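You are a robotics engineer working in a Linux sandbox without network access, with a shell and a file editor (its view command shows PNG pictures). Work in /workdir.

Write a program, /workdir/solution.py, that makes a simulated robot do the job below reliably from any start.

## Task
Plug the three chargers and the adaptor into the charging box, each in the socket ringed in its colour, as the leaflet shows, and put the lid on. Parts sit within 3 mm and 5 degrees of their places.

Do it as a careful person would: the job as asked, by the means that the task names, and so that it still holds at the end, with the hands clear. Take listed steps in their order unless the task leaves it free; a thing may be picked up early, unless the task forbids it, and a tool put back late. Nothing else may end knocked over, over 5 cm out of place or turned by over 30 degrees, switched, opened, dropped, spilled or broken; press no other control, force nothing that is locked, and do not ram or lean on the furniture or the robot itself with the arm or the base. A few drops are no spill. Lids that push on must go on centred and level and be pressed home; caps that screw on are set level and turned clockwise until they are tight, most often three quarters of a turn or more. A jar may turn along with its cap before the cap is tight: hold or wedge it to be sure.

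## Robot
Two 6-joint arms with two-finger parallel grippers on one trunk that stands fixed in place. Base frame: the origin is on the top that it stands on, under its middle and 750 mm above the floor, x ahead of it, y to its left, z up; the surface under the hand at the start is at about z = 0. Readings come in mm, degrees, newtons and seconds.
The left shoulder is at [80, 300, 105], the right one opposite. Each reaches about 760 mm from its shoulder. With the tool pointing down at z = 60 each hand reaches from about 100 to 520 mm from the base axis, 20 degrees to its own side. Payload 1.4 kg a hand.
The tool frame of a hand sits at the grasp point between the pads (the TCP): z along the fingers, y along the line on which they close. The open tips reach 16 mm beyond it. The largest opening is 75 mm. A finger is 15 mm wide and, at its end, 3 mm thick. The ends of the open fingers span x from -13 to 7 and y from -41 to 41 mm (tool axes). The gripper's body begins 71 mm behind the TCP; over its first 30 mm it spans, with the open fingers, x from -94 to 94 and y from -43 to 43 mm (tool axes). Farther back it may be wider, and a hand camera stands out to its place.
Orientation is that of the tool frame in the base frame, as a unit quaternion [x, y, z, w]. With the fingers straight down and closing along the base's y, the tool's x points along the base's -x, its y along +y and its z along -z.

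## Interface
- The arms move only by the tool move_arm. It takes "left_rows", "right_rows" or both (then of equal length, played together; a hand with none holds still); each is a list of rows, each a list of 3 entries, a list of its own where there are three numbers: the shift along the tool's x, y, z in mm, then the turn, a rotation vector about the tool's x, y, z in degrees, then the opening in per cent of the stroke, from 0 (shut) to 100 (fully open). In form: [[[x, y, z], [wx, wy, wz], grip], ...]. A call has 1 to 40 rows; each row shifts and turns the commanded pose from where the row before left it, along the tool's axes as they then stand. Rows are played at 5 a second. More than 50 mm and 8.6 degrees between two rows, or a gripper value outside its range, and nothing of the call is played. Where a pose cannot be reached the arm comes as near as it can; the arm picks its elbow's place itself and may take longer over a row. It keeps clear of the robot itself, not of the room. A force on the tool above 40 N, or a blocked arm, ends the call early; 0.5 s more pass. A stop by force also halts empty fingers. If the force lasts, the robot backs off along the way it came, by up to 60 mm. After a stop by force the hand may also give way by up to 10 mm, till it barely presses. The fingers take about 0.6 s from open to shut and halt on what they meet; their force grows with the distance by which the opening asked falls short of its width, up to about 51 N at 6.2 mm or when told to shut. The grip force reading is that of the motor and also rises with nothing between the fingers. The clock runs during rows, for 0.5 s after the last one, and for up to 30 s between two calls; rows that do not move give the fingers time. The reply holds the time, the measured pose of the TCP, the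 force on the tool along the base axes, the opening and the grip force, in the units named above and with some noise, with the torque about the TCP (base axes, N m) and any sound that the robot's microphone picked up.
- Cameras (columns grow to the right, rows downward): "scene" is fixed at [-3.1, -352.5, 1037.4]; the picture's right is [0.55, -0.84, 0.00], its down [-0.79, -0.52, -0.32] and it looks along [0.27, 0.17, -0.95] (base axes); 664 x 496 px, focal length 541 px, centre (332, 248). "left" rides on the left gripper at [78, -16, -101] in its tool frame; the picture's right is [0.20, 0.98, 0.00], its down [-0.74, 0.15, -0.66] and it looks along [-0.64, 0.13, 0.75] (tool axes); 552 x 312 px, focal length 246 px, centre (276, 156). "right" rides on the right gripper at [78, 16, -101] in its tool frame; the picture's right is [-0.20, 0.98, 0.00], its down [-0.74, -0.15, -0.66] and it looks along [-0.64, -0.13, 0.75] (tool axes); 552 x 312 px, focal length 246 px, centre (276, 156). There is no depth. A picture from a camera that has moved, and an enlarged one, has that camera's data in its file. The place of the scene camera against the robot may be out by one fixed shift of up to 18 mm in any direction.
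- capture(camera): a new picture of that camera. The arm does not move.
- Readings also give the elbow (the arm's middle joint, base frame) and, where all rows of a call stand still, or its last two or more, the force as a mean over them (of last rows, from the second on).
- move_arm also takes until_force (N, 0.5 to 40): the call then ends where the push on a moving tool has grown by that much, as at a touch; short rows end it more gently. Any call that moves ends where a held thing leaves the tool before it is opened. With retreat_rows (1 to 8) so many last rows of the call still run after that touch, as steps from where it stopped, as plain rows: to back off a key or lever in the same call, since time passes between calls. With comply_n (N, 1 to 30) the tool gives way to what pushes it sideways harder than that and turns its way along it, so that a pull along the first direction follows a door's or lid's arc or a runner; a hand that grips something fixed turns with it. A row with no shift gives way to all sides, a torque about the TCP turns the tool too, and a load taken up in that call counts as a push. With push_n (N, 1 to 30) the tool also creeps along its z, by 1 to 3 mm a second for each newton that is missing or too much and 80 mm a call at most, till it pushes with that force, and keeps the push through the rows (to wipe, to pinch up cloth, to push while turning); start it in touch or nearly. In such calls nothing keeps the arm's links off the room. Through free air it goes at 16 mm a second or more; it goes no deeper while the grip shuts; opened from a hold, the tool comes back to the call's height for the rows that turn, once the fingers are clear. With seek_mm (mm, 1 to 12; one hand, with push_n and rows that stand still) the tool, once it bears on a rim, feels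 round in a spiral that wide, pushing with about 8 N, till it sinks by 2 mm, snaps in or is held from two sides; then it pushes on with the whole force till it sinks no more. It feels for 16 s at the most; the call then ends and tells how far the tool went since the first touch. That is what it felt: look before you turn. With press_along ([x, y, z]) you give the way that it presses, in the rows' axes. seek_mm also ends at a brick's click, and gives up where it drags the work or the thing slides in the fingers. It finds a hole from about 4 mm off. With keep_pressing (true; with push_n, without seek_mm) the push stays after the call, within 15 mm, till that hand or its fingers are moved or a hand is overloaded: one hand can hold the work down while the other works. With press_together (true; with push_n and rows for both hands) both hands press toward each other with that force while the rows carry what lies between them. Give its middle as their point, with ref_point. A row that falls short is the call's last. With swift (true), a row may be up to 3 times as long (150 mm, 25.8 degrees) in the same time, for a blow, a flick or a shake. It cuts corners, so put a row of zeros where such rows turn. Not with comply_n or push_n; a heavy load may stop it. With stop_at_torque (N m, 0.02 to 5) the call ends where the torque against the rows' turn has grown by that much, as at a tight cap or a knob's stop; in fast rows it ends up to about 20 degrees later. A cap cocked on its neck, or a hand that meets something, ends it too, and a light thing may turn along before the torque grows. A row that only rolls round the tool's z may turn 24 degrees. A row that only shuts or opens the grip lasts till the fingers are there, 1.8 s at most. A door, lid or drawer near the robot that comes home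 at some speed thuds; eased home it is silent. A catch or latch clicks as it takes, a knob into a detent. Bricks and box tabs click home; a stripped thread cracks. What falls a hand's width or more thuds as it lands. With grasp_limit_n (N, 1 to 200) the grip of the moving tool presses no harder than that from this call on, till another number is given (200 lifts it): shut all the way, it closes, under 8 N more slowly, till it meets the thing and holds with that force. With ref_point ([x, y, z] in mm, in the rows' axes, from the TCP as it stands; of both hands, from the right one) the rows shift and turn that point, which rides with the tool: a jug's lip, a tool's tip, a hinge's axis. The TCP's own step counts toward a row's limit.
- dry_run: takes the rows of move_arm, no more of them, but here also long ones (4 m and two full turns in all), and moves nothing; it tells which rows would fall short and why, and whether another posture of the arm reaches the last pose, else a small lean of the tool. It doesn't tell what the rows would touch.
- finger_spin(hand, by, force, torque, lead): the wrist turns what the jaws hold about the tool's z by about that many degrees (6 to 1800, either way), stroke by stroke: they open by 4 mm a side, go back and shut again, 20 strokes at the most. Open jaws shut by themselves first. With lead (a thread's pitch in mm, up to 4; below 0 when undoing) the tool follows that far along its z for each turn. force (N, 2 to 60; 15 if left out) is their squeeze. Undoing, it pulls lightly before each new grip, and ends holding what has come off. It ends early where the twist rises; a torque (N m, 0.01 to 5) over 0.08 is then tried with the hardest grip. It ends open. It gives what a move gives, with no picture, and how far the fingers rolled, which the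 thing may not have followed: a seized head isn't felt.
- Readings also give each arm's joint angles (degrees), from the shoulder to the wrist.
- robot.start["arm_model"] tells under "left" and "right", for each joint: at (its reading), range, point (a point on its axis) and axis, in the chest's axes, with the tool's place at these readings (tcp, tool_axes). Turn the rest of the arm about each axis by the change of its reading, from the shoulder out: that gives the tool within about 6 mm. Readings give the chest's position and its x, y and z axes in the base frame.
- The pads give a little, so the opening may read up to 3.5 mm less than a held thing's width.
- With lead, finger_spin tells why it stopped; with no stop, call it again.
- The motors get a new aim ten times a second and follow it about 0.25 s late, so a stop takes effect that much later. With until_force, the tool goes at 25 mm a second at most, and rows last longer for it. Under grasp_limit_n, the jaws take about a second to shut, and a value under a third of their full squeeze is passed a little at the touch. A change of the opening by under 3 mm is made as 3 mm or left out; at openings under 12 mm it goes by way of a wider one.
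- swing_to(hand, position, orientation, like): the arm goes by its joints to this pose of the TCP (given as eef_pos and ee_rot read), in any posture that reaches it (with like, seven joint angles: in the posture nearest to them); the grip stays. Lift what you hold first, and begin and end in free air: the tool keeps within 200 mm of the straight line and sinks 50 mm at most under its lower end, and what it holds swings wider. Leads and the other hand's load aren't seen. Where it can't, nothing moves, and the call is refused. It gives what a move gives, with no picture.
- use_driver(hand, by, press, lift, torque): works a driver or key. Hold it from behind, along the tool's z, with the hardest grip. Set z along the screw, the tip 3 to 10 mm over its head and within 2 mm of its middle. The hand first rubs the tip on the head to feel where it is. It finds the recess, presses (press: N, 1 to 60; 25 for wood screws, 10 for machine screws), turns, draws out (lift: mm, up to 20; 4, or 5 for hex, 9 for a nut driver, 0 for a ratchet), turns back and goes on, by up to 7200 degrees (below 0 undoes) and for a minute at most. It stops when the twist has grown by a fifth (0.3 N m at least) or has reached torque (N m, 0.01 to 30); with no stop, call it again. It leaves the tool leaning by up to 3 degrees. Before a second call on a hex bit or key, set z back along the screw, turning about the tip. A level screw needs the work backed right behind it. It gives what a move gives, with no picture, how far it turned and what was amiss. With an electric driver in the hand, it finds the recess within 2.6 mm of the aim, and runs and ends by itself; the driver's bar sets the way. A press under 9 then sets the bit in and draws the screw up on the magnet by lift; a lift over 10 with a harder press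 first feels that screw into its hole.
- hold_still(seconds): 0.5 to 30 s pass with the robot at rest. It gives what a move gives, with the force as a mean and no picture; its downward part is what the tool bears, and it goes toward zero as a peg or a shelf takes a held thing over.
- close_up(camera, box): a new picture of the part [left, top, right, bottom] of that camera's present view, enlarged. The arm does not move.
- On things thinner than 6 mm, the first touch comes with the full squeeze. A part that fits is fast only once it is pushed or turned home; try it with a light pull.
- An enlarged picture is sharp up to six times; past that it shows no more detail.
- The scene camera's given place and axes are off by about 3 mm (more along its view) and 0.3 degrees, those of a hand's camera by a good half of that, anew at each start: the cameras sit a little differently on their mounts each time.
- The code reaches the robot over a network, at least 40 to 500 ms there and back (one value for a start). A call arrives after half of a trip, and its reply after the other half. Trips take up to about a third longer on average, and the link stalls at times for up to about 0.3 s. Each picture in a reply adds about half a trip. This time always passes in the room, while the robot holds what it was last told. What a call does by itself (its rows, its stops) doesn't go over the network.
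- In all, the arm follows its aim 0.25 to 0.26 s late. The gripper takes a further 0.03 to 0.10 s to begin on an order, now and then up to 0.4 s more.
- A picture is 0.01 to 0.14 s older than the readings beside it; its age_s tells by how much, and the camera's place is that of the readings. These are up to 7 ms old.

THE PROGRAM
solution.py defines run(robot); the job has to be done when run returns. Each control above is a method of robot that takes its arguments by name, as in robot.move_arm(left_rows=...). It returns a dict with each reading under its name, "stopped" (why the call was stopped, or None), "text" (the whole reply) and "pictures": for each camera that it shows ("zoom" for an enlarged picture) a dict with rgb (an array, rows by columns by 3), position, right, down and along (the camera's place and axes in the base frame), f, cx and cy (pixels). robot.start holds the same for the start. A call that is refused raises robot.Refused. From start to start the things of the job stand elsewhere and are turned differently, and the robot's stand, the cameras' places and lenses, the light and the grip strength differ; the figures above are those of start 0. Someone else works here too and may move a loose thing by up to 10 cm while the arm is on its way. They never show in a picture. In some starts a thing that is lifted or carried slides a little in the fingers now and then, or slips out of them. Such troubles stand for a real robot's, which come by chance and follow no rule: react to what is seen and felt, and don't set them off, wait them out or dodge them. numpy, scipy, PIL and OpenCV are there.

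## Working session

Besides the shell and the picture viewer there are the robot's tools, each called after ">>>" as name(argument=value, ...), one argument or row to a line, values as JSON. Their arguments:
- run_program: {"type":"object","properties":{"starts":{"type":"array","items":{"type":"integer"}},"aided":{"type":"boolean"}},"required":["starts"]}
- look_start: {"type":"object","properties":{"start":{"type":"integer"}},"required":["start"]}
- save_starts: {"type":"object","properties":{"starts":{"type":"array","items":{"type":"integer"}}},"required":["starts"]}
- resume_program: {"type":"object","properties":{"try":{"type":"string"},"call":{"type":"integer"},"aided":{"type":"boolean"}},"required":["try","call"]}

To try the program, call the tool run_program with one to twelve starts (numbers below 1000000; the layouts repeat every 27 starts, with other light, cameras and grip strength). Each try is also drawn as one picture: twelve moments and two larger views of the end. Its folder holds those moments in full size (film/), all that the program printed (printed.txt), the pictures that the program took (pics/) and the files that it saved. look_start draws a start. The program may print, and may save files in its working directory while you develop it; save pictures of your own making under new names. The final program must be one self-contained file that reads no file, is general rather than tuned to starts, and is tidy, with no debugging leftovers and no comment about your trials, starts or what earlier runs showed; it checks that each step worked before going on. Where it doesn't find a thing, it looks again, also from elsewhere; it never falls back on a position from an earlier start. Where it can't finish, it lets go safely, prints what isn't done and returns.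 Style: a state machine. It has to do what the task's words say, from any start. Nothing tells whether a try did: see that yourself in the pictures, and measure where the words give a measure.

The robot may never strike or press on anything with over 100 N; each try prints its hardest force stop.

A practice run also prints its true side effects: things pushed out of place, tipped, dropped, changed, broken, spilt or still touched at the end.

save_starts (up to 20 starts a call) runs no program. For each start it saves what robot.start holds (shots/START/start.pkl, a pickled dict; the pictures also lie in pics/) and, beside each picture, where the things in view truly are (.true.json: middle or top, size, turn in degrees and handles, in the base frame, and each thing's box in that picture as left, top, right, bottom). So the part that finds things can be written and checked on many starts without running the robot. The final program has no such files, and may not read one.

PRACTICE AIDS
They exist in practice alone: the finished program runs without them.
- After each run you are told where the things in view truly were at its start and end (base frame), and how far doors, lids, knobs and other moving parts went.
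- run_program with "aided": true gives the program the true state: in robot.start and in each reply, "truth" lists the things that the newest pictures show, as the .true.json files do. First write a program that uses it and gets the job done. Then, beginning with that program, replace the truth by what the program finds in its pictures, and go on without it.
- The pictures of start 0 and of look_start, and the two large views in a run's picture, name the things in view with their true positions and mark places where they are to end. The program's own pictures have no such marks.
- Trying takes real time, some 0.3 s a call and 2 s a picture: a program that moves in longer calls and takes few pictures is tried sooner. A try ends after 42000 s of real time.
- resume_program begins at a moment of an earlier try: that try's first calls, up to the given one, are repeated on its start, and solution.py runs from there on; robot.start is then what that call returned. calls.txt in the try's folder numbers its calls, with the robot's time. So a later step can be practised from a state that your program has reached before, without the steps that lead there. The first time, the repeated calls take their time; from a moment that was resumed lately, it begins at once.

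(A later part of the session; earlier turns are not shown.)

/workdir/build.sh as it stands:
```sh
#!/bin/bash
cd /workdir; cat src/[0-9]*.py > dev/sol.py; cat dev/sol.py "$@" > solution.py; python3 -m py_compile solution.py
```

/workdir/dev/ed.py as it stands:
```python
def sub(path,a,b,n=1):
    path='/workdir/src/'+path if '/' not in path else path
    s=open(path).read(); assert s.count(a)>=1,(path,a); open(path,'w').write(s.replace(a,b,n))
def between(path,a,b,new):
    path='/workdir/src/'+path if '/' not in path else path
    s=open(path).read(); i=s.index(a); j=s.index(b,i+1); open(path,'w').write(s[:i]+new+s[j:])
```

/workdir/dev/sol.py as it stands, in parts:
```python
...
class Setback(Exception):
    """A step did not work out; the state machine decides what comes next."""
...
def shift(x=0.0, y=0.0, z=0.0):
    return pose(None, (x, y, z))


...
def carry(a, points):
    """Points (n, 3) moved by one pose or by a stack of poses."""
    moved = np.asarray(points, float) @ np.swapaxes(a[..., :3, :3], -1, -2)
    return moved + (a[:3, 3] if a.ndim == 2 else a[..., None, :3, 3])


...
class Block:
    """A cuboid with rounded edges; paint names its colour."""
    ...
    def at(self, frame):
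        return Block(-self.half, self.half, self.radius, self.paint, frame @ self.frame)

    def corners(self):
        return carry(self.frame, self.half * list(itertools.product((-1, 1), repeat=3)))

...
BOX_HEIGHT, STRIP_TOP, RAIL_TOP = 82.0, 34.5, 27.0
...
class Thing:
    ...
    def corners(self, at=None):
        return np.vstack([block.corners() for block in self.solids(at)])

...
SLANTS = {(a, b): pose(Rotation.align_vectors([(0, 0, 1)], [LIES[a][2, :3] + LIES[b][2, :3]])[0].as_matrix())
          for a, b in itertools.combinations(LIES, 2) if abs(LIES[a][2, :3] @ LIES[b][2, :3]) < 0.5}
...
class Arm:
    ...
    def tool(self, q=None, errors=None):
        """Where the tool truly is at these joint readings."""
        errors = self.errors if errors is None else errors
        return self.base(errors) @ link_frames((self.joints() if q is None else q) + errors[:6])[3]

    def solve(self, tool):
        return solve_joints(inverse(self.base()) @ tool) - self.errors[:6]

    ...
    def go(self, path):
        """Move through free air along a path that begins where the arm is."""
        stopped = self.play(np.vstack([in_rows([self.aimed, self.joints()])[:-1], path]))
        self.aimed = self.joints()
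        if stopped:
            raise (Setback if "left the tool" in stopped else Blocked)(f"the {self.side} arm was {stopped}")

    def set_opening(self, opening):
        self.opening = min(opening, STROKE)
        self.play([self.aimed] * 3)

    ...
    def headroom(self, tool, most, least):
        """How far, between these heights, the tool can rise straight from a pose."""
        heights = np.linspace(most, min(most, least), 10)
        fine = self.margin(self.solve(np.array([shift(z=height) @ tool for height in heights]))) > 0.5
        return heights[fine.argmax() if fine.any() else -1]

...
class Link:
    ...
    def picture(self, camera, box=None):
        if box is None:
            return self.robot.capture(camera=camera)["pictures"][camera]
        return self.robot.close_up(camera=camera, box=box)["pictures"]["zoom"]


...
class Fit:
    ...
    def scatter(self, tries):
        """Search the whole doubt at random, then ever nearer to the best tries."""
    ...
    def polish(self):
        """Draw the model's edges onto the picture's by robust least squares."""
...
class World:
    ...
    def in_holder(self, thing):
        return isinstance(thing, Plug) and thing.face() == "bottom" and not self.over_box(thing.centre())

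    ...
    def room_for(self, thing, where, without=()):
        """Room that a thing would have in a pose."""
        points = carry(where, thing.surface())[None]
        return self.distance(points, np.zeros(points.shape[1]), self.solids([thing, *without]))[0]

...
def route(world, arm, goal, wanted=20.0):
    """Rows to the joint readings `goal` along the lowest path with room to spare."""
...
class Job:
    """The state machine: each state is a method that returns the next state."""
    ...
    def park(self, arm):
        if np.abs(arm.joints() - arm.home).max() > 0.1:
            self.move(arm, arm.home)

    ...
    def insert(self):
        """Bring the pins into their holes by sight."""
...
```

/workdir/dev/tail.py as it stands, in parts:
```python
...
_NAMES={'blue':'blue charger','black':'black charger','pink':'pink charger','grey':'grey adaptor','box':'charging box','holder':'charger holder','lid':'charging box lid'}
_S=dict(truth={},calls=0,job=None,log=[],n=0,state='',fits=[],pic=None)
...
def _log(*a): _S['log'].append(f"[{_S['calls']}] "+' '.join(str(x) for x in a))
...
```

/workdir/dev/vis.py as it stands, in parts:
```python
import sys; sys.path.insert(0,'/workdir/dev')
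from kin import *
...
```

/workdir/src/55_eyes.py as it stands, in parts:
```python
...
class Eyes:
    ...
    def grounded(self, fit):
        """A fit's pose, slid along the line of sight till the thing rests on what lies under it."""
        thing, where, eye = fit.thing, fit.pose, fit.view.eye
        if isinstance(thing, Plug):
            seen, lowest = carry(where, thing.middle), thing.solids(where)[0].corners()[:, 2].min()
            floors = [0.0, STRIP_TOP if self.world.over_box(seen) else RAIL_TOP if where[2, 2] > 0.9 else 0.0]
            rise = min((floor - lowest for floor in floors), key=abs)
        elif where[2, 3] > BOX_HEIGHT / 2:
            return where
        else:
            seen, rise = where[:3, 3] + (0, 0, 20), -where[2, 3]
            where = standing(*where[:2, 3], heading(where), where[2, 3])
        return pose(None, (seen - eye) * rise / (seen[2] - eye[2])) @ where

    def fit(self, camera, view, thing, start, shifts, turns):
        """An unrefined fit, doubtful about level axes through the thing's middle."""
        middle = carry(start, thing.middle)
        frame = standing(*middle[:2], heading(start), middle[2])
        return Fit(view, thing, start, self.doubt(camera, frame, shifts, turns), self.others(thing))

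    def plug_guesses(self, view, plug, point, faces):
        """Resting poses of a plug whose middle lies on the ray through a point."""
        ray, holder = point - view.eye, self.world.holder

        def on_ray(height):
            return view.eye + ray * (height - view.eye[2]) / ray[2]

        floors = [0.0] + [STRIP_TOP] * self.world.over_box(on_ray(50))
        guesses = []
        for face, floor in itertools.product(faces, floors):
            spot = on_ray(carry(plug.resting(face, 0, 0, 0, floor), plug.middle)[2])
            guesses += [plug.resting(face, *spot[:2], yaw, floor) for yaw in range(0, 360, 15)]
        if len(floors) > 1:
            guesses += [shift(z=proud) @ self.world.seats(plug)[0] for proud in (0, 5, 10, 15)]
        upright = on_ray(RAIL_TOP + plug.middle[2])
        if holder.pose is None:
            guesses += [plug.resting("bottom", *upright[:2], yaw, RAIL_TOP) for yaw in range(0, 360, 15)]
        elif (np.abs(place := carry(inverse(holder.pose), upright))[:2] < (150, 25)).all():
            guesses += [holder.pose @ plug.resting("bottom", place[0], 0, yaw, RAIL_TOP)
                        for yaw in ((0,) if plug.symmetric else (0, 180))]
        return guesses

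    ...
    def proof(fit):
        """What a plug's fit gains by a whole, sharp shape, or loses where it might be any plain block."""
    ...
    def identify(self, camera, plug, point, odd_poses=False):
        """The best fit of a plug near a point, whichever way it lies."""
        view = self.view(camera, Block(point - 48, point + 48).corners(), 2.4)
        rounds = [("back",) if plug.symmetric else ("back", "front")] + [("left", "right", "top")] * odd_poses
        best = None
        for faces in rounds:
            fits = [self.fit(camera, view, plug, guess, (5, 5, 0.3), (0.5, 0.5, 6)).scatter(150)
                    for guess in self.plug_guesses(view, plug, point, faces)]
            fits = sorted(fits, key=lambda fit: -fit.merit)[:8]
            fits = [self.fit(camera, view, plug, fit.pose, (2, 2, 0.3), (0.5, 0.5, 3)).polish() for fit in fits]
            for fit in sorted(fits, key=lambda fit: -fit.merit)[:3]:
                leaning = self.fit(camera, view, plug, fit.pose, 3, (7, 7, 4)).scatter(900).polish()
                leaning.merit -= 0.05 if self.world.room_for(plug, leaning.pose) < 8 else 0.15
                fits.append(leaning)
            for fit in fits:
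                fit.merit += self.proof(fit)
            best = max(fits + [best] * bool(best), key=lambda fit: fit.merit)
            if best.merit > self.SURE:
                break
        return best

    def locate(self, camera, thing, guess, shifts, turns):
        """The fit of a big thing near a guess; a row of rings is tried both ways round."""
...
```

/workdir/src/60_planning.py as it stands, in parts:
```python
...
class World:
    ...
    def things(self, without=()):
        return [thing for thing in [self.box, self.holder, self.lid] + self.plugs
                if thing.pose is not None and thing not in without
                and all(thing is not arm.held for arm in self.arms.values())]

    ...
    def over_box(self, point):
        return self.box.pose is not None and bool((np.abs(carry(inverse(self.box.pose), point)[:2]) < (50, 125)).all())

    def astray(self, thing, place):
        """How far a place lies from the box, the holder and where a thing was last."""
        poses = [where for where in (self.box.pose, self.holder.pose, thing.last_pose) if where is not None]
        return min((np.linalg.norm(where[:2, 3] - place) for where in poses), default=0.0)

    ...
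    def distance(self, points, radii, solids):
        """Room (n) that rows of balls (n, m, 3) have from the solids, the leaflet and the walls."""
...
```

```bash
cd /workdir; cat > /tmp/e3.py <<'EOF'
import sys; sys.path.insert(0,'/workdir/dev')
from ed import *
sub('60_planning.py','''    def astray(self, thing, place):
''','''    def floors(self, plug, point):
        """The heights at which a plug may lie near a point: once it has been lost, also on top of things."""
        heights = {0.0}
        for thing in self.things(self.plugs) if plug.last_pose is not None else ():
            for block in thing.blocks:
                top = block.corners()[:, 2].max()
                if min(top, *block.half[:2]) > 8 and block.at(thing.pose).distance(np.r_[point[:2], top]) < 22:
                    heights.add(top)
        return heights

    def astray(self, thing, place):
''')
sub('55_eyes.py','''            floors = [0.0, STRIP_TOP if self.world.over_box(seen) else RAIL_TOP if where[2, 2] > 0.9 else 0.0]
''','''            floors = self.world.floors(thing, seen) | {RAIL_TOP if where[2, 2] > 0.9 else 0.0}
''')
sub('55_eyes.py','''        floors = [0.0] + [STRIP_TOP] * self.world.over_box(on_ray(50))
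        guesses = []
        for face, floor in itertools.product(faces, floors):
''','''        guesses = []
        for face, floor in itertools.product(faces, self.world.floors(plug, on_ray(50))):
''')
sub('55_eyes.py','''        if len(floors) > 1:
''','''        if self.world.over_box(on_ray(50)):
''')
between('55_eyes.py','''        rounds = [("back",) if plug.symmetric''','''            for fit in sorted(fits, key=lambda fit: -fit.merit)[:3]:''','''        rounds = [(("back",) if plug.symmetric else ("back", "front"), 0.3, 0.5)]
        rounds += [(("left", "right", "top"), 0.3, 0.5)] * odd_poses
        if odd_poses and plug.last_pose is not None and camera in self.world.arms:
            rounds.append(([faces for faces in SLANTS if not plug.symmetric or faces[0] in ("back", "left")], 5, 9))
        best = None
        for faces, height, tilt in rounds:
            fits = [self.fit(camera, view, plug, guess, (5, 5, height), (tilt, tilt, 6)).scatter(150)
                    for guess in self.plug_guesses(view, plug, point, faces)]
            fits = sorted(fits, key=lambda fit: -fit.merit)[:8]
            fits = [self.fit(camera, view, plug, fit.pose, (2, 2, height), (tilt, tilt, 3)).polish() for fit in fits]
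''')
sub('55_eyes.py','''            if best.merit > self.SURE:
                break
        return best

    def locate''','''            if best.merit > self.SURE or (len(faces) > 2 and best.merit < self.FAINT / 2):
                break
        return best

    def locate''')
EOF
python /tmp/e3.py; grep -n "def identify" -A30 src/55_eyes.py
```

```text
248:    def identify(self, camera, plug, point, odd_poses=False):
249-        """The best fit of a plug near a point, whichever way it lies."""
250-        view = self.view(camera, Block(point - 48, point + 48).corners(), 2.4)
251-        rounds = [(("back",) if plug.symmetric else ("back", "front"), 0.3, 0.5)]
252-        rounds += [(("left", "right", "top"), 0.3, 0.5)] * odd_poses
253-        if odd_poses and plug.last_pose is not None and camera in self.world.arms:
254-            rounds.append(([faces for faces in SLANTS if not plug.symmetric or faces[0] in ("back", "left")], 5, 9))
255-        best = None
256-        for faces, height, tilt in rounds:
257-            fits = [self.fit(camera, view, plug, guess, (5, 5, height), (tilt, tilt, 6)).scatter(150)
258-                    for guess in self.plug_guesses(view, plug, point, faces)]
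259-            fits = sorted(fits, key=lambda fit: -fit.merit)[:8]
260-            fits = [self.fit(camera, view, plug, fit.pose, (2, 2, height), (tilt, tilt, 3)).polish() for fit in fits]
261-            for fit in sorted(fits, key=lambda fit: -fit.merit)[:3]:
262-                leaning = self.fit(camera, view, plug, fit.pose, 3, (7, 7, 4)).scatter(900).polish()
263-                leaning.merit -= 0.05 if self.world.room_for(plug, leaning.pose) < 8 else 0.15
264-                fits.append(leaning)
265-            for fit in fits:
266-                fit.merit += self.proof(fit)
267-            best = max(fits + [best] * bool(best), key=lambda fit: fit.merit)
268-            if best.merit > self.SURE or (len(faces) > 2 and best.merit < self.FAINT / 2):
269-                break
270-        return best
271-
272-    def locate(self, camera, thing, guess, shifts, turns):
273-        """The fit of a big thing near a guess; a row of rings is tried both ways round."""
274-        around = thing.corners(guess)
275-        view = self.view(camera, np.vstack([around + shifts * 3, around - shifts * 3]))
276-        guesses = [guess] + [guess @ standing(0, SOCKETS["blue"] + SOCKETS["grey"], 180)] * bool(thing.marks)
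277-        fits = [self.fit(camera, view, thing, guess, (shifts, shifts, 0.1), (0.1, 0.1, turns)) for guess in guesses]
278-        return max((fit.scatter(3000).polish() for fit in fits), key=lambda fit: fit.merit)
```

```bash
cd /workdir; cat > /tmp/e4.py <<'EOF'
import sys; sys.path.insert(0,'/workdir/dev')
from ed import *
between('55_eyes.py','''    def identify(self, camera, plug, point''','''    def locate(self, camera''','''    def best_rest(self, camera, view, plug, point, faces, height=0.3, tilt=0.5):
        """The best fit of a plug that rests on one of some faces, with these doubts about its height and tilt."""
        fits = [self.fit(camera, view, plug, guess, (5, 5, height), (tilt, tilt, 6)).scatter(150)
                for guess in self.plug_guesses(view, plug, point, faces)]
        fits = sorted(fits, key=lambda fit: -fit.merit)[:8]
        fits = [self.fit(camera, view, plug, fit.pose, (2, 2, height), (tilt, tilt, 3)).polish() for fit in fits]
        for fit in sorted(fits, key=lambda fit: -fit.merit)[:3]:
            leaning = self.fit(camera, view, plug, fit.pose, 3, (7, 7, 4)).scatter(900).polish()
            leaning.merit -= 0.05 if self.world.room_for(plug, leaning.pose) < 8 else 0.15
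            fits.append(leaning)
        for fit in fits:
            fit.merit += self.proof(fit)
        return max(fits, key=lambda fit: fit.merit)

    def identify(self, camera, plug, point, odd_poses=False):
        """The best fit of a plug near a point; with odd poses, also as it may lie after a fall."""
        view = self.view(camera, Block(point - 48, point + 48).corners(), 2.4)
        fits = [self.best_rest(camera, view, plug, point, ("back",) if plug.symmetric else ("back", "front"))]
        if odd_poses and fits[0].merit <= self.SURE:
            fits.append(self.best_rest(camera, view, plug, point, ("left", "right", "top")))
            unclear = self.FAINT / 2 < max(fit.merit for fit in fits) <= self.SURE
            if unclear and plug.last_pose is not None and camera in self.world.arms:
                slants = [faces for faces in SLANTS if not plug.symmetric or faces[0] in ("back", "left")]
                fits.append(self.best_rest(camera, view, plug, point, slants, height=5, tilt=9))
        return max(fits, key=lambda fit: fit.merit)

''')
EOF
python /tmp/e4.py
cat > dev/drops.py <<'EOF'

# ---- dev: drop plugs on purpose somewhere along their carries
_D=dict(n=collections.Counter(),rng=None)
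_hover=Job.hover
def _hover2(s,tool,height,least=30):
    arm=s.arm; p=arm.held
    if _D['rng'] is None: _D['rng']=np.random.default_rng(int(abs(s.world.plugs[0].first_pose[0,3])*10) if s.world.plugs else 0)
    rng=_D['rng']
    if isinstance(p,Plug) and _D['n'][p.name]<2 and s.station is not None and (s.world.in_holder(p) or rng.random()<0.45):
        _D['n'][p.name]+=1
        for other in s.arms.values():
            if other is not arm: s.park(other)
        rows=route(s.world,arm,arm.solve(shift(z=arm.headroom(tool,height,least))@tool))
        k=int(rng.integers(1,max(2,int(len(rows)*(0.6 if s.station.kind=='socket' else 1.0)))+1))
        arm.go(rows[:k]); at=carry(arm.tool()@arm.in_hand,p.middle)
        arm.set_opening(75); arm.set_opening(0); s.setbacks=0
        s.link.picture('scene'); t=_S['truth'].get(_NAMES[p.name])
        _log('## DROP',p.name,'to',s.station.kind,f'row {k}/{len(rows)} from',at.round(),'->',t['centre'],'tilt',t.get('tilt'),'yaw',t.get('yaw'),t.get('foot_top_z'))
        raise Setback('TEST')
    return _hover(s,tool,height,least)
Job.hover=_hover2
_np=Job.next_part
def _np2(s):
    r=_np(s)
    return s.finish if not s.world.plugs else r
_np2.__name__='next_part'
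Job.next_part=_np2
_pp=_print
def _print(*a,**k):
    if a[0]!='setback': _pp(*a,**k)
EOF
./build.sh dev/tail.py dev/drops.py
```

```text
(no output)
```

>>> run_program(
  starts=[1,3,10,17],
  aided=true,
)

```text
start 1: the program ran to its end; ended at 1751 s after 834 calls; force stops 0; side effects: none; picture: runs/058_start1/film.png
truly, at the start (base frame, mm): blue charger middle [458.0, -254.0, 35.0], turned -174.0 degrees; black charger middle [141.0, 32.0, 17.0], turned 17.0 degrees; pink charger middle [149.0, -67.0, 14.0], turned 107.0 degrees; grey adaptor middle [381.0, 46.0, 20.0], turned -68.0 degrees; charging box lid middle [338.0, 211.0, 18.0], turned 178.0 degrees; battery cover middle [350.0, 350.0, 8.0], turned -105.0 degrees; charger holder middle [343.0, -267.0, 14.0], turned -84.0 degrees; camera body middle [337.0, 434.0, 18.0], turned -78.0 degrees; charging box cord middle [543.0, -248.0, 21.0]; camera battery middle [230.0, 360.0, 14.0], turned -15.0 degrees; charging box plug middle [687.0, -320.0, 160.0], turned -90.0 degrees; charging box middle [270.0, -20.0, 41.0], turned -90.0 degrees; leaflet middle [598.0, 35.0, 133.0], turned -89.0 degrees; leaflet middle [559.0, 590.0, 133.0], turned -90.0 degrees
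truly, at the end (base frame, mm): blue charger middle [270.0, 68.0, 42.0], turned -90.0 degrees; black charger middle [270.0, 16.0, 46.0], turned -90.0 degrees; pink charger middle [270.0, -36.0, 44.0], turned -90.0 degrees; grey adaptor middle [270.0, -104.0, 43.0], turned 90.0 degrees; charging box lid middle [338.0, 211.0, 18.0], turned 178.0 degrees; steel thumb nut middle [225.0, 450.0, 8.0], turned 90.0 degrees; camera battery middle [230.0, 360.0, 14.0], turned -15.0 degrees; charger holder middle [343.0, -271.0, 14.0], turned -86.0 degrees; camera body middle [337.0, 434.0, 18.0], turned -78.0 degrees; battery cover middle [350.0, 350.0, 8.0], turned -105.0 degrees; charging box cord middle [543.0, -248.0, 21.0]; charging box middle [270.0, -20.0, 41.0], turned -90.0 degrees; leaflet middle [559.0, 590.0, 133.0], turned -90.0 degrees; charging box plug middle [687.0, -320.0, 160.0], turned -90.0 degrees
Not done: the lid part.

start 3: the program ran to its end; ended at 1322 s after 732 calls; force stops 0; side effects: none; picture: runs/058_start3/film.png
truly, at the start (base frame, mm): blue charger middle [430.0, 115.0, 13.0], turned 88.0 degrees; black charger middle [242.0, -283.0, 17.0], turned -171.0 degrees; pink charger middle [127.0, 18.0, 14.0], turned 114.0 degrees; grey adaptor middle [160.0, -203.0, 23.0], turned 24.0 degrees; charging box lid middle [268.0, 319.0, 18.0], turned 12.0 degrees; battery cover middle [350.0, 450.0, 8.0], turned -105.0 degrees; charger holder middle [320.0, -155.0, 14.0], turned -90.0 degrees; charging box cord middle [543.0, -148.0, 21.0]; leaflet middle [590.0, 136.0, 133.0], turned -87.0 degrees; charging box middle [270.0, 80.0, 41.0], turned -90.0 degrees; camera body middle [337.0, 534.0, 18.0], turned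 -78.0 degrees; charging box plug middle [687.0, -220.0, 160.0], turned -90.0 degrees; leaflet middle [559.0, 690.0, 133.0], turned -90.0 degrees
truly, at the end (base frame, mm): blue charger middle [270.0, 168.0, 42.0], turned -90.0 degrees; black charger middle [270.0, 116.0, 46.0], turned 90.0 degrees; pink charger middle [270.0, 64.0, 44.0], turned -90.0 degrees; grey adaptor middle [270.0, -4.0, 43.0], turned 90.0 degrees; charging box lid middle [268.0, 319.0, 18.0], turned 12.0 degrees; camera battery middle [230.0, 460.0, 14.0], turned -15.0 degrees; steel thumb nut middle [225.0, 550.0, 8.0], turned 90.0 degrees; battery cover middle [350.0, 450.0, 8.0], turned -105.0 degrees; camera body middle [337.0, 534.0, 18.0], turned -78.0 degrees; charger holder middle [321.0, -164.0, 14.0], turned -93.0 degrees; charging box cord middle [543.0, -148.0, 21.0]; charging box middle [270.0, 80.0, 41.0], turned -90.0 degrees; leaflet middle [559.0, 690.0, 133.0], turned -90.0 degrees
Not done: the lid part.

start 10: the program ran to its end; ended at 2703 s after 1291 calls; force stops 0; side effects: none; picture: runs/058_start10/film.png
truly, at the start (base frame, mm): blue charger middle [380.0, 144.0, 13.0], turned 141.0 degrees; black charger middle [104.0, 124.0, 17.0], turned 45.0 degrees; pink charger middle [355.0, -263.0, 14.0], turned -171.0 degrees; grey adaptor middle [404.0, -5.0, 20.0], turned -25.0 degrees; charging box lid middle [308.0, 290.0, 18.0], turned -1.0 degrees; battery cover middle [350.0, 450.0, 8.0], turned -105.0 degrees; charger holder middle [320.0, -155.0, 14.0], turned -90.0 degrees; charging box cord middle [543.0, -148.0, 21.0]; leaflet middle [603.0, 160.0, 133.0], turned -90.0 degrees; charging box middle [270.0, 80.0,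 41.0], turned -90.0 degrees; camera body middle [337.0, 534.0, 18.0], turned -78.0 degrees; charging box plug middle [687.0, -220.0, 160.0], turned -90.0 degrees; steel thumb nut middle [225.0, 550.0, 8.0], turned 90.0 degrees; leaflet middle [559.0, 690.0, 133.0], turned -90.0 degrees
truly, at the end (base frame, mm): blue charger middle [270.0, 168.0, 42.0], turned 90.0 degrees; black charger middle [270.0, 116.0, 46.0], turned -90.0 degrees; pink charger middle [270.0, 64.0, 44.0], turned -90.0 degrees; grey adaptor middle [270.0, -4.0, 43.0], turned 90.0 degrees; charging box lid middle [308.0, 290.0, 18.0], turned -1.0 degrees; camera battery middle [230.0, 460.0, 14.0], turned -15.0 degrees; steel thumb nut middle [225.0, 550.0, 8.0], turned 90.0 degrees; battery cover middle [350.0, 450.0, 8.0], turned -105.0 degrees; camera body middle [337.0, 534.0, 18.0], turned -78.0 degrees; charger holder middle [321.0, -146.0, 14.0], turned -92.0 degrees; charging box cord middle [543.0, -148.0, 21.0]; charging box middle [270.0, 80.0, 41.0], turned -90.0 degrees; leaflet middle [559.0, 690.0, 133.0], turned -90.0 degrees
Not done: the lid part.

start 17: the program ran to its end; ended at 3457 s after 1020 calls; force stops 0; side effects: none; picture: runs/058_start17/film.png
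truly, at the start (base frame, mm): blue charger middle [209.0, -100.0, 13.0], turned -108.0 degrees; black charger middle [124.0, -87.0, 17.0], turned 118.0 degrees; pink charger middle [111.0, 54.0, 14.0], turned 112.0 degrees; grey adaptor middle [275.0, -280.0, 20.0], turned -180.0 degrees; charging box lid middle [273.0, 310.0, 18.0], turned 4.0 degrees; charger holder middle [320.0, -155.0, 14.0], turned -90.0 degrees; battery cover middle [350.0, 450.0, 8.0], turned -105.0 degrees; charging box cord middle [543.0, -148.0, 21.0]; leaflet middle [577.0, 127.0, 133.0], turned -91.0 degrees; charging box middle [270.0, 80.0, 41.0], turned -90.0 degrees; camera body middle [337.0, 534.0, 18.0], turned -78.0 degrees; charging box plug middle [687.0, -220.0, 160.0], turned -90.0 degrees; leaflet middle [559.0, 690.0, 133.0], turned -90.0 degrees
truly, at the end (base frame, mm): blue charger middle [270.0, 167.0, 42.0], turned -91.0 degrees; black charger middle [263.0, -77.0, 17.0], turned -86.0 degrees; pink charger middle [111.0, 54.0, 14.0], turned 112.0 degrees; grey adaptor middle [275.0, -282.0, 20.0], turned 176.0 degrees; charging box lid middle [273.0, 310.0, 18.0], turned 4.0 degrees; camera battery middle [230.0, 460.0, 14.0], turned -15.0 degrees; steel thumb nut middle [225.0, 550.0, 8.0], turned 90.0 degrees; camera body middle [337.0, 534.0, 18.0], turned -78.0 degrees; battery cover middle [350.0, 450.0, 8.0], turned -105.0 degrees; charger holder middle [320.0, -154.0, 14.0], turned -90.0 degrees; charging box cord middle [540.0, -151.0, 21.0]; charging box middle [269.0, 79.0, 41.0], turned -91.0 degrees; leaflet middle [559.0, 690.0, 133.0], turned -90.0 degrees
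Giving up: the left arm finds no place to look from.
Not done: the black part, the pink part, the grey part, the lid part.
```

```bash
cd /workdir; for s in 1 3 10 17; do echo "--- $s"; grep -E "## DROP|!! SETBACK|== next_part" runs/058_start$s/log.txt | grep -v -E "TEST|has slipped" | cut -c1-150; done
```

```text
--- 1
[53] ## DROP blue to socket row 2/24 from [ 457. -256.  103.] -> [457.0, -254.0, 35.0] tilt 0 yaw -174.0 [8.0, 61.0]
[88] ## DROP blue to socket row 6/21 from [ 441. -212.  139.] -> [350.0, -175.0, 13.0] tilt 90 yaw -124.0 [0.0, 26.0]
[201] == next_part  t=380 real=398
[228] ## DROP black to holder row 3/4 from [ 342. -274.   85.] -> [331.0, -195.0, 31.0] tilt 180 yaw -161.0 [0.0, 61.0]
[298] ## DROP black to holder row 6/6 from [ 342. -271.   78.] -> [344.0, -266.0, 39.0] tilt 0 yaw 5.0 [8.0, 69.0]
[363] == next_part  t=723 real=778
[404] ## DROP pink to table row 8/13 from [ 110. -113.   78.] -> [93.0, -77.0, 18.0] tilt 90 yaw -83.0 [0.0, 36.0]
[435] ## DROP pink to table row 3/5 from [ 141. -120.   61.] -> [170.0, -144.0, 14.0] tilt 90 yaw -20.0 [0.0, 28.0]
[587] == next_part  t=1215 real=1317
[606] ## DROP grey to table row 13/20 from [398. -34. 107.] -> [402.0, -30.0, 20.0] tilt 90 yaw -13.0 [0.0, 40.0]
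[670] ## DROP grey to socket row 14/24 from [ 343. -156.  177.] -> [417.0, -214.0, 30.0] tilt 171 yaw -5.0 [0.0, 61.0]
[781] !! SETBACK the right arm was stopped in row 5 (right hand): the held thing left the tool; the commanded pose is now the measured one
[833] == next_part  t=1746 real=1878
--- 3
[47] ## DROP blue to table row 8/15 from [414.  71.  79.] -> [377.0, 91.0, 13.0] tilt 90 yaw 40.0 [0.0, 26.0]
[95] ## DROP blue to table row 8/8 from [403.  38.  61.] -> [442.0, 34.0, 13.0] tilt 90 yaw -16.0 [0.0, 26.0]
[181] == next_part  t=335 real=361
[200] ## DROP black to table row 17/25 from [ 285. -271.   85.] -> [302.0, -256.0, 17.0] tilt 90 yaw -47.0 [0.0, 34.0]
[238] ## DROP black to holder row 4/5 from [ 276. -157.   82.] -> [274.0, -155.0, 39.0] tilt 0 yaw -178.0 [8.0, 69.0]
[309] == next_part  t=533 real=585
[362] ## DROP pink to table row 1/2 from [99. 80. 47.] -> [110.0, 84.0, 14.0] tilt 90 yaw -106.0 [0.0, 28.0]
[452] ## DROP pink to socket row 5/23 from [ 319. -164.  153.] -> [277.0, -160.0, 45.0] tilt 90 yaw 72.0 [27.0, 63.0]
[478] !! SETBACK the fingers did not close on the pink part
[525] == next_part  t=940 real=1016
[582] ## DROP grey to holder row 5/24 from [ 231. -150.  143.] -> [227.0, -237.0, 33.0] tilt 90 yaw 98.0 [0.0, 66.0]
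[640] ## DROP grey to holder row 2/24 from [ 251. -182.  132.] -> [182.0, -220.0, 23.0] tilt 90 yaw -112.0 [0.0, 45.0]
[731] == next_part  t=1317 real=1443
--- 10
[43] !! SETBACK the left arm was stopped in row 5 (left hand): the held thing left the tool; the commanded pose is now the measured one
[143] ## DROP blue to socket row 6/18 from [300. -79. 148.] -> [376.0, -85.0, 13.0] tilt 90 yaw 63.0 [0.0, 26.0]
[177] ## DROP blue to table row 2/15 from [385. -90.  67.] -> [376.0, -73.0, 20.0] tilt 90 yaw 34.0 [0.0, 40.0]
[198] !! SETBACK the blue part is not where it was
[214] !! SETBACK the blue part is not where it was
[297] == next_part  t=577 real=613
[376] ## DROP black to socket row 10/19 from [292.  -8. 163.] -> [254.0, 32.0, 51.0] tilt 90 yaw -86.0 [34.0, 68.0]
[438] ## DROP black to holder row 4/16 from [ 298. -152.  108.] -> [303.0, -158.0, 102.0] tilt 48 yaw -153.0 [68.0, 135.0]
[615] == next_part  t=1329 real=1531
[637] ## DROP pink to holder row 5/5 from [ 321. -149.   81.] -> [329.0, -148.0, 37.0] tilt 0 yaw 178.0 [8.0, 65.0]
[673] ## DROP pink to socket row 8/25 from [ 324. -139.  182.] -> [384.0, -97.0, 14.0] tilt 90 yaw 44.0 [0.0, 28.0]
[694] !! SETBACK the pink part is not where it was
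[710] !! SETBACK the pink part is not where it was
[726] !! SETBACK the pink part is not where it was
[742] !! SETBACK the pink part is not where it was
[758] !! SETBACK the pink part is not where it was
[774] !! SETBACK the pink part is not where it was
[790] !! SETBACK the pink part is not where it was
[806] !! SETBACK the pink part is not where it was
[822] !! SETBACK the pink part is not where it was
[838] !! SETBACK the pink part is not where it was
[854] !! SETBACK the pink part is not where it was
[870] !! SETBACK the pink part is not where it was
[886] !! SETBACK the pink part is not where it was
[902] !! SETBACK the pink part is not where it was
[970] !! SETBACK the pink plug does not find the holder's slot
[1033] == next_part  t=2259 real=2563
[1115] ## DROP grey to socket row 11/19 from [293. -58. 146.] -> [273.0, -83.0, 21.0] tilt 82 yaw 170.0 [-3.0, 45.0]
[1179] ## DROP grey to socket row 8/25 from [ 317. -139.  181.] -> [188.0, -235.0, 28.0] tilt 180 yaw -111.0 [0.0, 55.0]
[1290] == next_part  t=2697 real=3028
--- 17
[79] ## DROP blue to socket row 10/26 from [372. -80. 190.] -> [362.0, -63.0, 18.0] tilt 77 yaw -138.0 [-4.0, 40.0]
[100] !! SETBACK the blue part is not where it was
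[116] !! SETBACK the blue part is not where it was
[131] !! SETBACK the blue part is not where it was
[146] !! SETBACK the blue part is not where it was
[161] !! SETBACK the blue part is not where it was
[176] !! SETBACK the blue part is not where it was
[191] !! SETBACK the blue part is not where it was
[206] !! SETBACK the blue part is not where it was
[221] !! SETBACK the blue part is not where it was
[242] !! SETBACK the fingers did not close on the blue part
[254] !! SETBACK the blue part is not where it was
[269] !! SETBACK the blue part is not where it was
[284] !! SETBACK the blue part is not where it was
[320] !! SETBACK the fingers did not close on the blue part
[340] !! SETBACK the left arm stays short of its aim
[365] ## DROP blue to table row 10/24 from [ 375. -156.   90.] -> [315.0, -218.0, 17.0] tilt 90 yaw -79.0 [0.0, 34.0]
[477] == next_part  t=1354 real=1536
[498] ## DROP black to table row 13/26 from [ 280. -124.  116.] -> [263.0, -77.0, 17.0] tilt 90 yaw -86.0 [0.0, 34.0]
[520] !! SETBACK the black part cannot be taken where it lies
[537] !! SETBACK the black part cannot be taken where it lies
[554] !! SETBACK the black part cannot be taken where it lies
[571] !! SETBACK the black part cannot be taken where it lies
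[592] !! SETBACK the black part is not where it was
[609] !! SETBACK the black part cannot be taken where it lies
[626] !! SETBACK the black part cannot be taken where it lies
[643] !! SETBACK the black part cannot be taken where it lies
[670] !! SETBACK the black part cannot be taken where it lies
[687] !! SETBACK the black part cannot be taken where it lies
[721] !! SETBACK the black part is not where it was
[847] !! SETBACK the right arm was stopped in row 13 (right hand): the arm was blocked; the commanded pose is now the measured one
[907] !! SETBACK the black part is not where it was
[990] !! SETBACK the left arm finds no place to look from
[995] !! SETBACK the left arm finds no place to look from
[1000] !! SETBACK the left arm finds no place to look from
[1005] !! SETBACK the left arm finds no place to look from
[1010] !! SETBACK the left arm finds no place to look from
[1015] !! SETBACK the left arm finds no place to look from
```

```bash
cd /workdir; grep -v -E "== (choose|withdraw)|settle|identify \w+ m(-|0.[0-1])" runs/058_start10/log.txt | sed -n '/^\[673\]/,/^\[742\]/p' | cut -c1-170; echo; grep -v -E "== (choose|withdraw)|settle|identify \w+ m(-|0.[0-1])" runs/058_start17/log.txt | sed -n '/^\[79\]/,/^\[131\]/p' | cut -c1-170; ls runs/058_start10/f69*.jpg runs/058_start17/f09*.jpg runs/058_start17/f100*
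```

```text
[673] ## DROP pink to socket row 8/25 from [ 324. -139.  182.] -> [384.0, -97.0, 14.0] tilt 90 yaw 44.0 [0.0, 28.0]
[673] !! SETBACK TEST
[677] !! SETBACK the pink part has slipped out
[682] == survey  t=1430 real=1618
[686]   identify pink m0.75 sh1.00 st0.84 li0.99 ha0.18 pin48/0.76 moved [ 1.6 -0.2 -7.2] [ 0.3 -0.3 -0.6] err [-0.2  0.5  1.1]
[686] == inspect  t=1436 real=1636
[689]   fit holder m0.62 sh0.43 st0.92 li0.96 moved [ 0.2 -0.  -2.3] [-0.4  0.1 -0.2] err [-1.5  0.  -1.9]
[690]   identify pink m0.94 sh1.00 st0.92 li0.95 ha0.19 pin48/0.83 moved [-0.1 -0.2 -1.5] [-0.2 -0.1  0.1] err [-1.1  0.2 -1.3]
[691] == take pink right w36 tilt -40 q[ 45.  26.   7.  58. -39.  97.] t=1452 real=1668
[694]   fit pink m-1.00 sh0.00 st0.00 li0.00 ha0.00 pin0/0.00 moved [0. 0. 0.] [0. 0. 0.] err [-1.1  0.2 -1.3]
[694] !! SETBACK the pink part is not where it was
[698] == survey  t=1475 real=1676
[702]   identify pink m0.76 sh1.00 st0.84 li0.99 ha0.18 pin48/0.77 moved [ 0.3  0.1 -2.4] [0.1 0.  0.2] err [-0.4  0.4  1.8]
[702] == inspect  t=1480 real=1691
[705]   fit holder m0.60 sh0.35 st0.93 li0.98 moved [-0.  -0.7 -0.6] [0.4 0.  0.1] err [-1.5 -0.7 -2.5]
[706]   identify pink m0.90 sh1.00 st0.90 li0.98 ha0.22 pin48/0.85 moved [-0.4 -0.2 -1.1] [-0.   0.1 -1.3] err [-0.6  0.2 -0.5]
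[707] == take pink right w36 tilt -41 q[ 45.  25.   9.  56. -40.  96.] t=1496 real=1717
[710]   fit pink m-1.00 sh0.00 st0.00 li0.00 ha0.00 pin0/0.00 moved [0. 0. 0.] [0. 0. 0.] err [-0.6  0.2 -0.5]
[710] !! SETBACK the pink part is not where it was
[714] == survey  t=1518 real=1724
[718]   identify pink m0.76 sh1.00 st0.84 li0.99 ha0.18 pin48/0.77 moved [ 1.1 -0.1 -5. ] [ 0.2 -0.3 -0.9] err [-1.6  0.5  6.1]
[718] == inspect  t=1523 real=1740
[721]   fit holder m0.61 sh0.43 st0.89 li0.95 moved [1.5 0.1 0.5] [ 0.2  0.  -0. ] err [-0.  -0.6 -2. ]
[722]   identify pink m0.79 sh0.95 st0.87 li0.99 ha0.17 pin40/0.71 moved [-0.2  0.1 -0. ] [ 0.1 -0.2  0.3] err [-0.3  0.2 -0.3]
[723] == take pink right w36 tilt -40 q[ 45.  25.   8.  56. -39.  96.] t=1540 real=1766
[726]   fit pink m-1.00 sh0.00 st0.00 li0.00 ha0.00 pin0/0.00 moved [0. 0. 0.] [0. 0. 0.] err [-0.3  0.2 -0.3]
[726] !! SETBACK the pink part is not where it was
[730] == survey  t=1562 real=1773
[734]   identify pink m0.76 sh1.00 st0.84 li0.99 ha0.18 pin48/0.79 moved [ 1.  -0.  -4.8] [ 0.2 -0.3 -0.8] err [-1.7  0.5  6.3]
[734] == inspect  t=1567 real=1788
[737]   fit holder m0.60 sh0.40 st0.89 li0.97 moved [ 0.6 -0.6 -0.1] [ 0.1 -0.1 -0. ] err [ 0.6 -1.2 -2.1]
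[738]   identify pink m0.79 sh0.95 st0.87 li0.99 ha0.18 pin40/0.71 moved [ 0.2  0.1 -1.2] [-0.1  0.1 -0.3] err [-0.1 -0.6  0. ]
[739] == take pink right w36 tilt -41 q[ 45.  25.   7.  57. -39.  97.] t=1583 real=1815
[742]   fit pink m-1.00 sh0.00 st0.00 li0.00 ha0.00 pin0/0.00 moved [0. 0. 0.] [0. 0. 0.] err [-0.1 -0.6  0. ]

[79] ## DROP blue to socket row 10/26 from [372. -80. 190.] -> [362.0, -63.0, 18.0] tilt 77 yaw -138.0 [-4.0, 40.0]
[79] !! SETBACK TEST
[83] !! SETBACK the blue part has slipped out
[88] == survey  t=183 real=192
[92]   identify blue m0.76 sh0.92 st0.90 li0.86 ha0.05 pin44/0.76 moved [ 2.6  1.8 -9.1] [14.8 -4.5 -2.1] err [ 2.9 -0.1 -7. ]
[92] == inspect  t=189 real=212
[95]   fit holder m0.57 sh0.31 st0.94 li0.97 moved [ 0.2  0.3 -1.7] [ 0.5 -0.2 -0. ] err [-1.6  0.4  0.2]
[96]   identify blue m0.72 sh1.00 st0.83 li0.95 ha0.10 pin48/0.83 moved [0.1 0.4 1.3] [ 7.7 -5.7 -2.7] err [-0.1  0.  -2.5]
[97] == take blue right w34 tilt -22 q[ 43.  17.  18.  44. -22.  90.] t=208 real=244
[100]   fit blue m-1.00 sh0.00 st0.00 li0.00 ha0.00 pin0/0.00 moved [0. 0. 0.] [0. 0. 0.] err [-0.1  0.  -2.5]
[100] !! SETBACK the blue part is not where it was
[104] == survey  t=236 real=253
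[108]   identify blue m0.75 sh0.92 st0.89 li0.87 ha0.04 pin44/0.76 moved [ 2.   0.9 -3.7] [14.1 -4.1 -4.7] err [ 3.6 -0.  -8.8]
[108] == inspect  t=242 real=273
[111]   fit holder m0.58 sh0.39 st0.87 li0.97 moved [ 2.2 -1.5 -1.2] [0.3 0.  0. ] err [ 0.6 -1.1 -1. ]
[112]   identify blue m0.61 sh0.95 st0.85 li0.78 ha0.08 pin40/0.70 moved [0.9 4.4 1.6] [16.9 -1.1  2.1] err [-0.3 -0.5 -0.6]
[113] == take blue right w34 tilt -26 q[ 45.  16.  20.  42. -27.  97.] t=262 real=303
[116]   fit blue m-1.00 sh0.00 st0.00 li0.00 ha0.00 pin0/0.00 moved [0. 0. 0.] [0. 0. 0.] err [-0.3 -0.5 -0.6]
[116] !! SETBACK the blue part is not where it was
[120] == survey  t=289 real=311
[124]   identify blue m0.76 sh0.92 st0.89 li0.87 ha0.04 pin44/0.77 moved [ 2.   0.9 -3.8] [14.  -4.  -4.8] err [ 3.7 -0.  -9.1]
[124] == inspect  t=294 real=331
[127]   identify blue m0.73 sh1.00 st0.86 li0.92 ha0.11 pin48/0.72 moved [0.9 1.  1.3] [ 9.2 -1.6 -0.3] err [-0.   0.3 -2.5]
[128] == take blue right w34 tilt -15 q[ 40.  19.  15.  46. -14.  87.] t=314 real=360
[131]   fit blue m0.18 sh0.35 st0.42 li0.82 ha0.06 pin10/0.00 moved [ 2.8 -1.4  1.1] [-0.  -0.1 -0.8] err [ 2.9 -1.  -1.4]
runs/058_start10/f690_identify_pink.jpg
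runs/058_start10/f694_fit_pink.jpg
runs/058_start17/f092_identify_blue.jpg
runs/058_start17/f095_fit_holder.jpg
runs/058_start17/f096_identify_blue.jpg
runs/058_start17/f100_fit_blue.jpg
```

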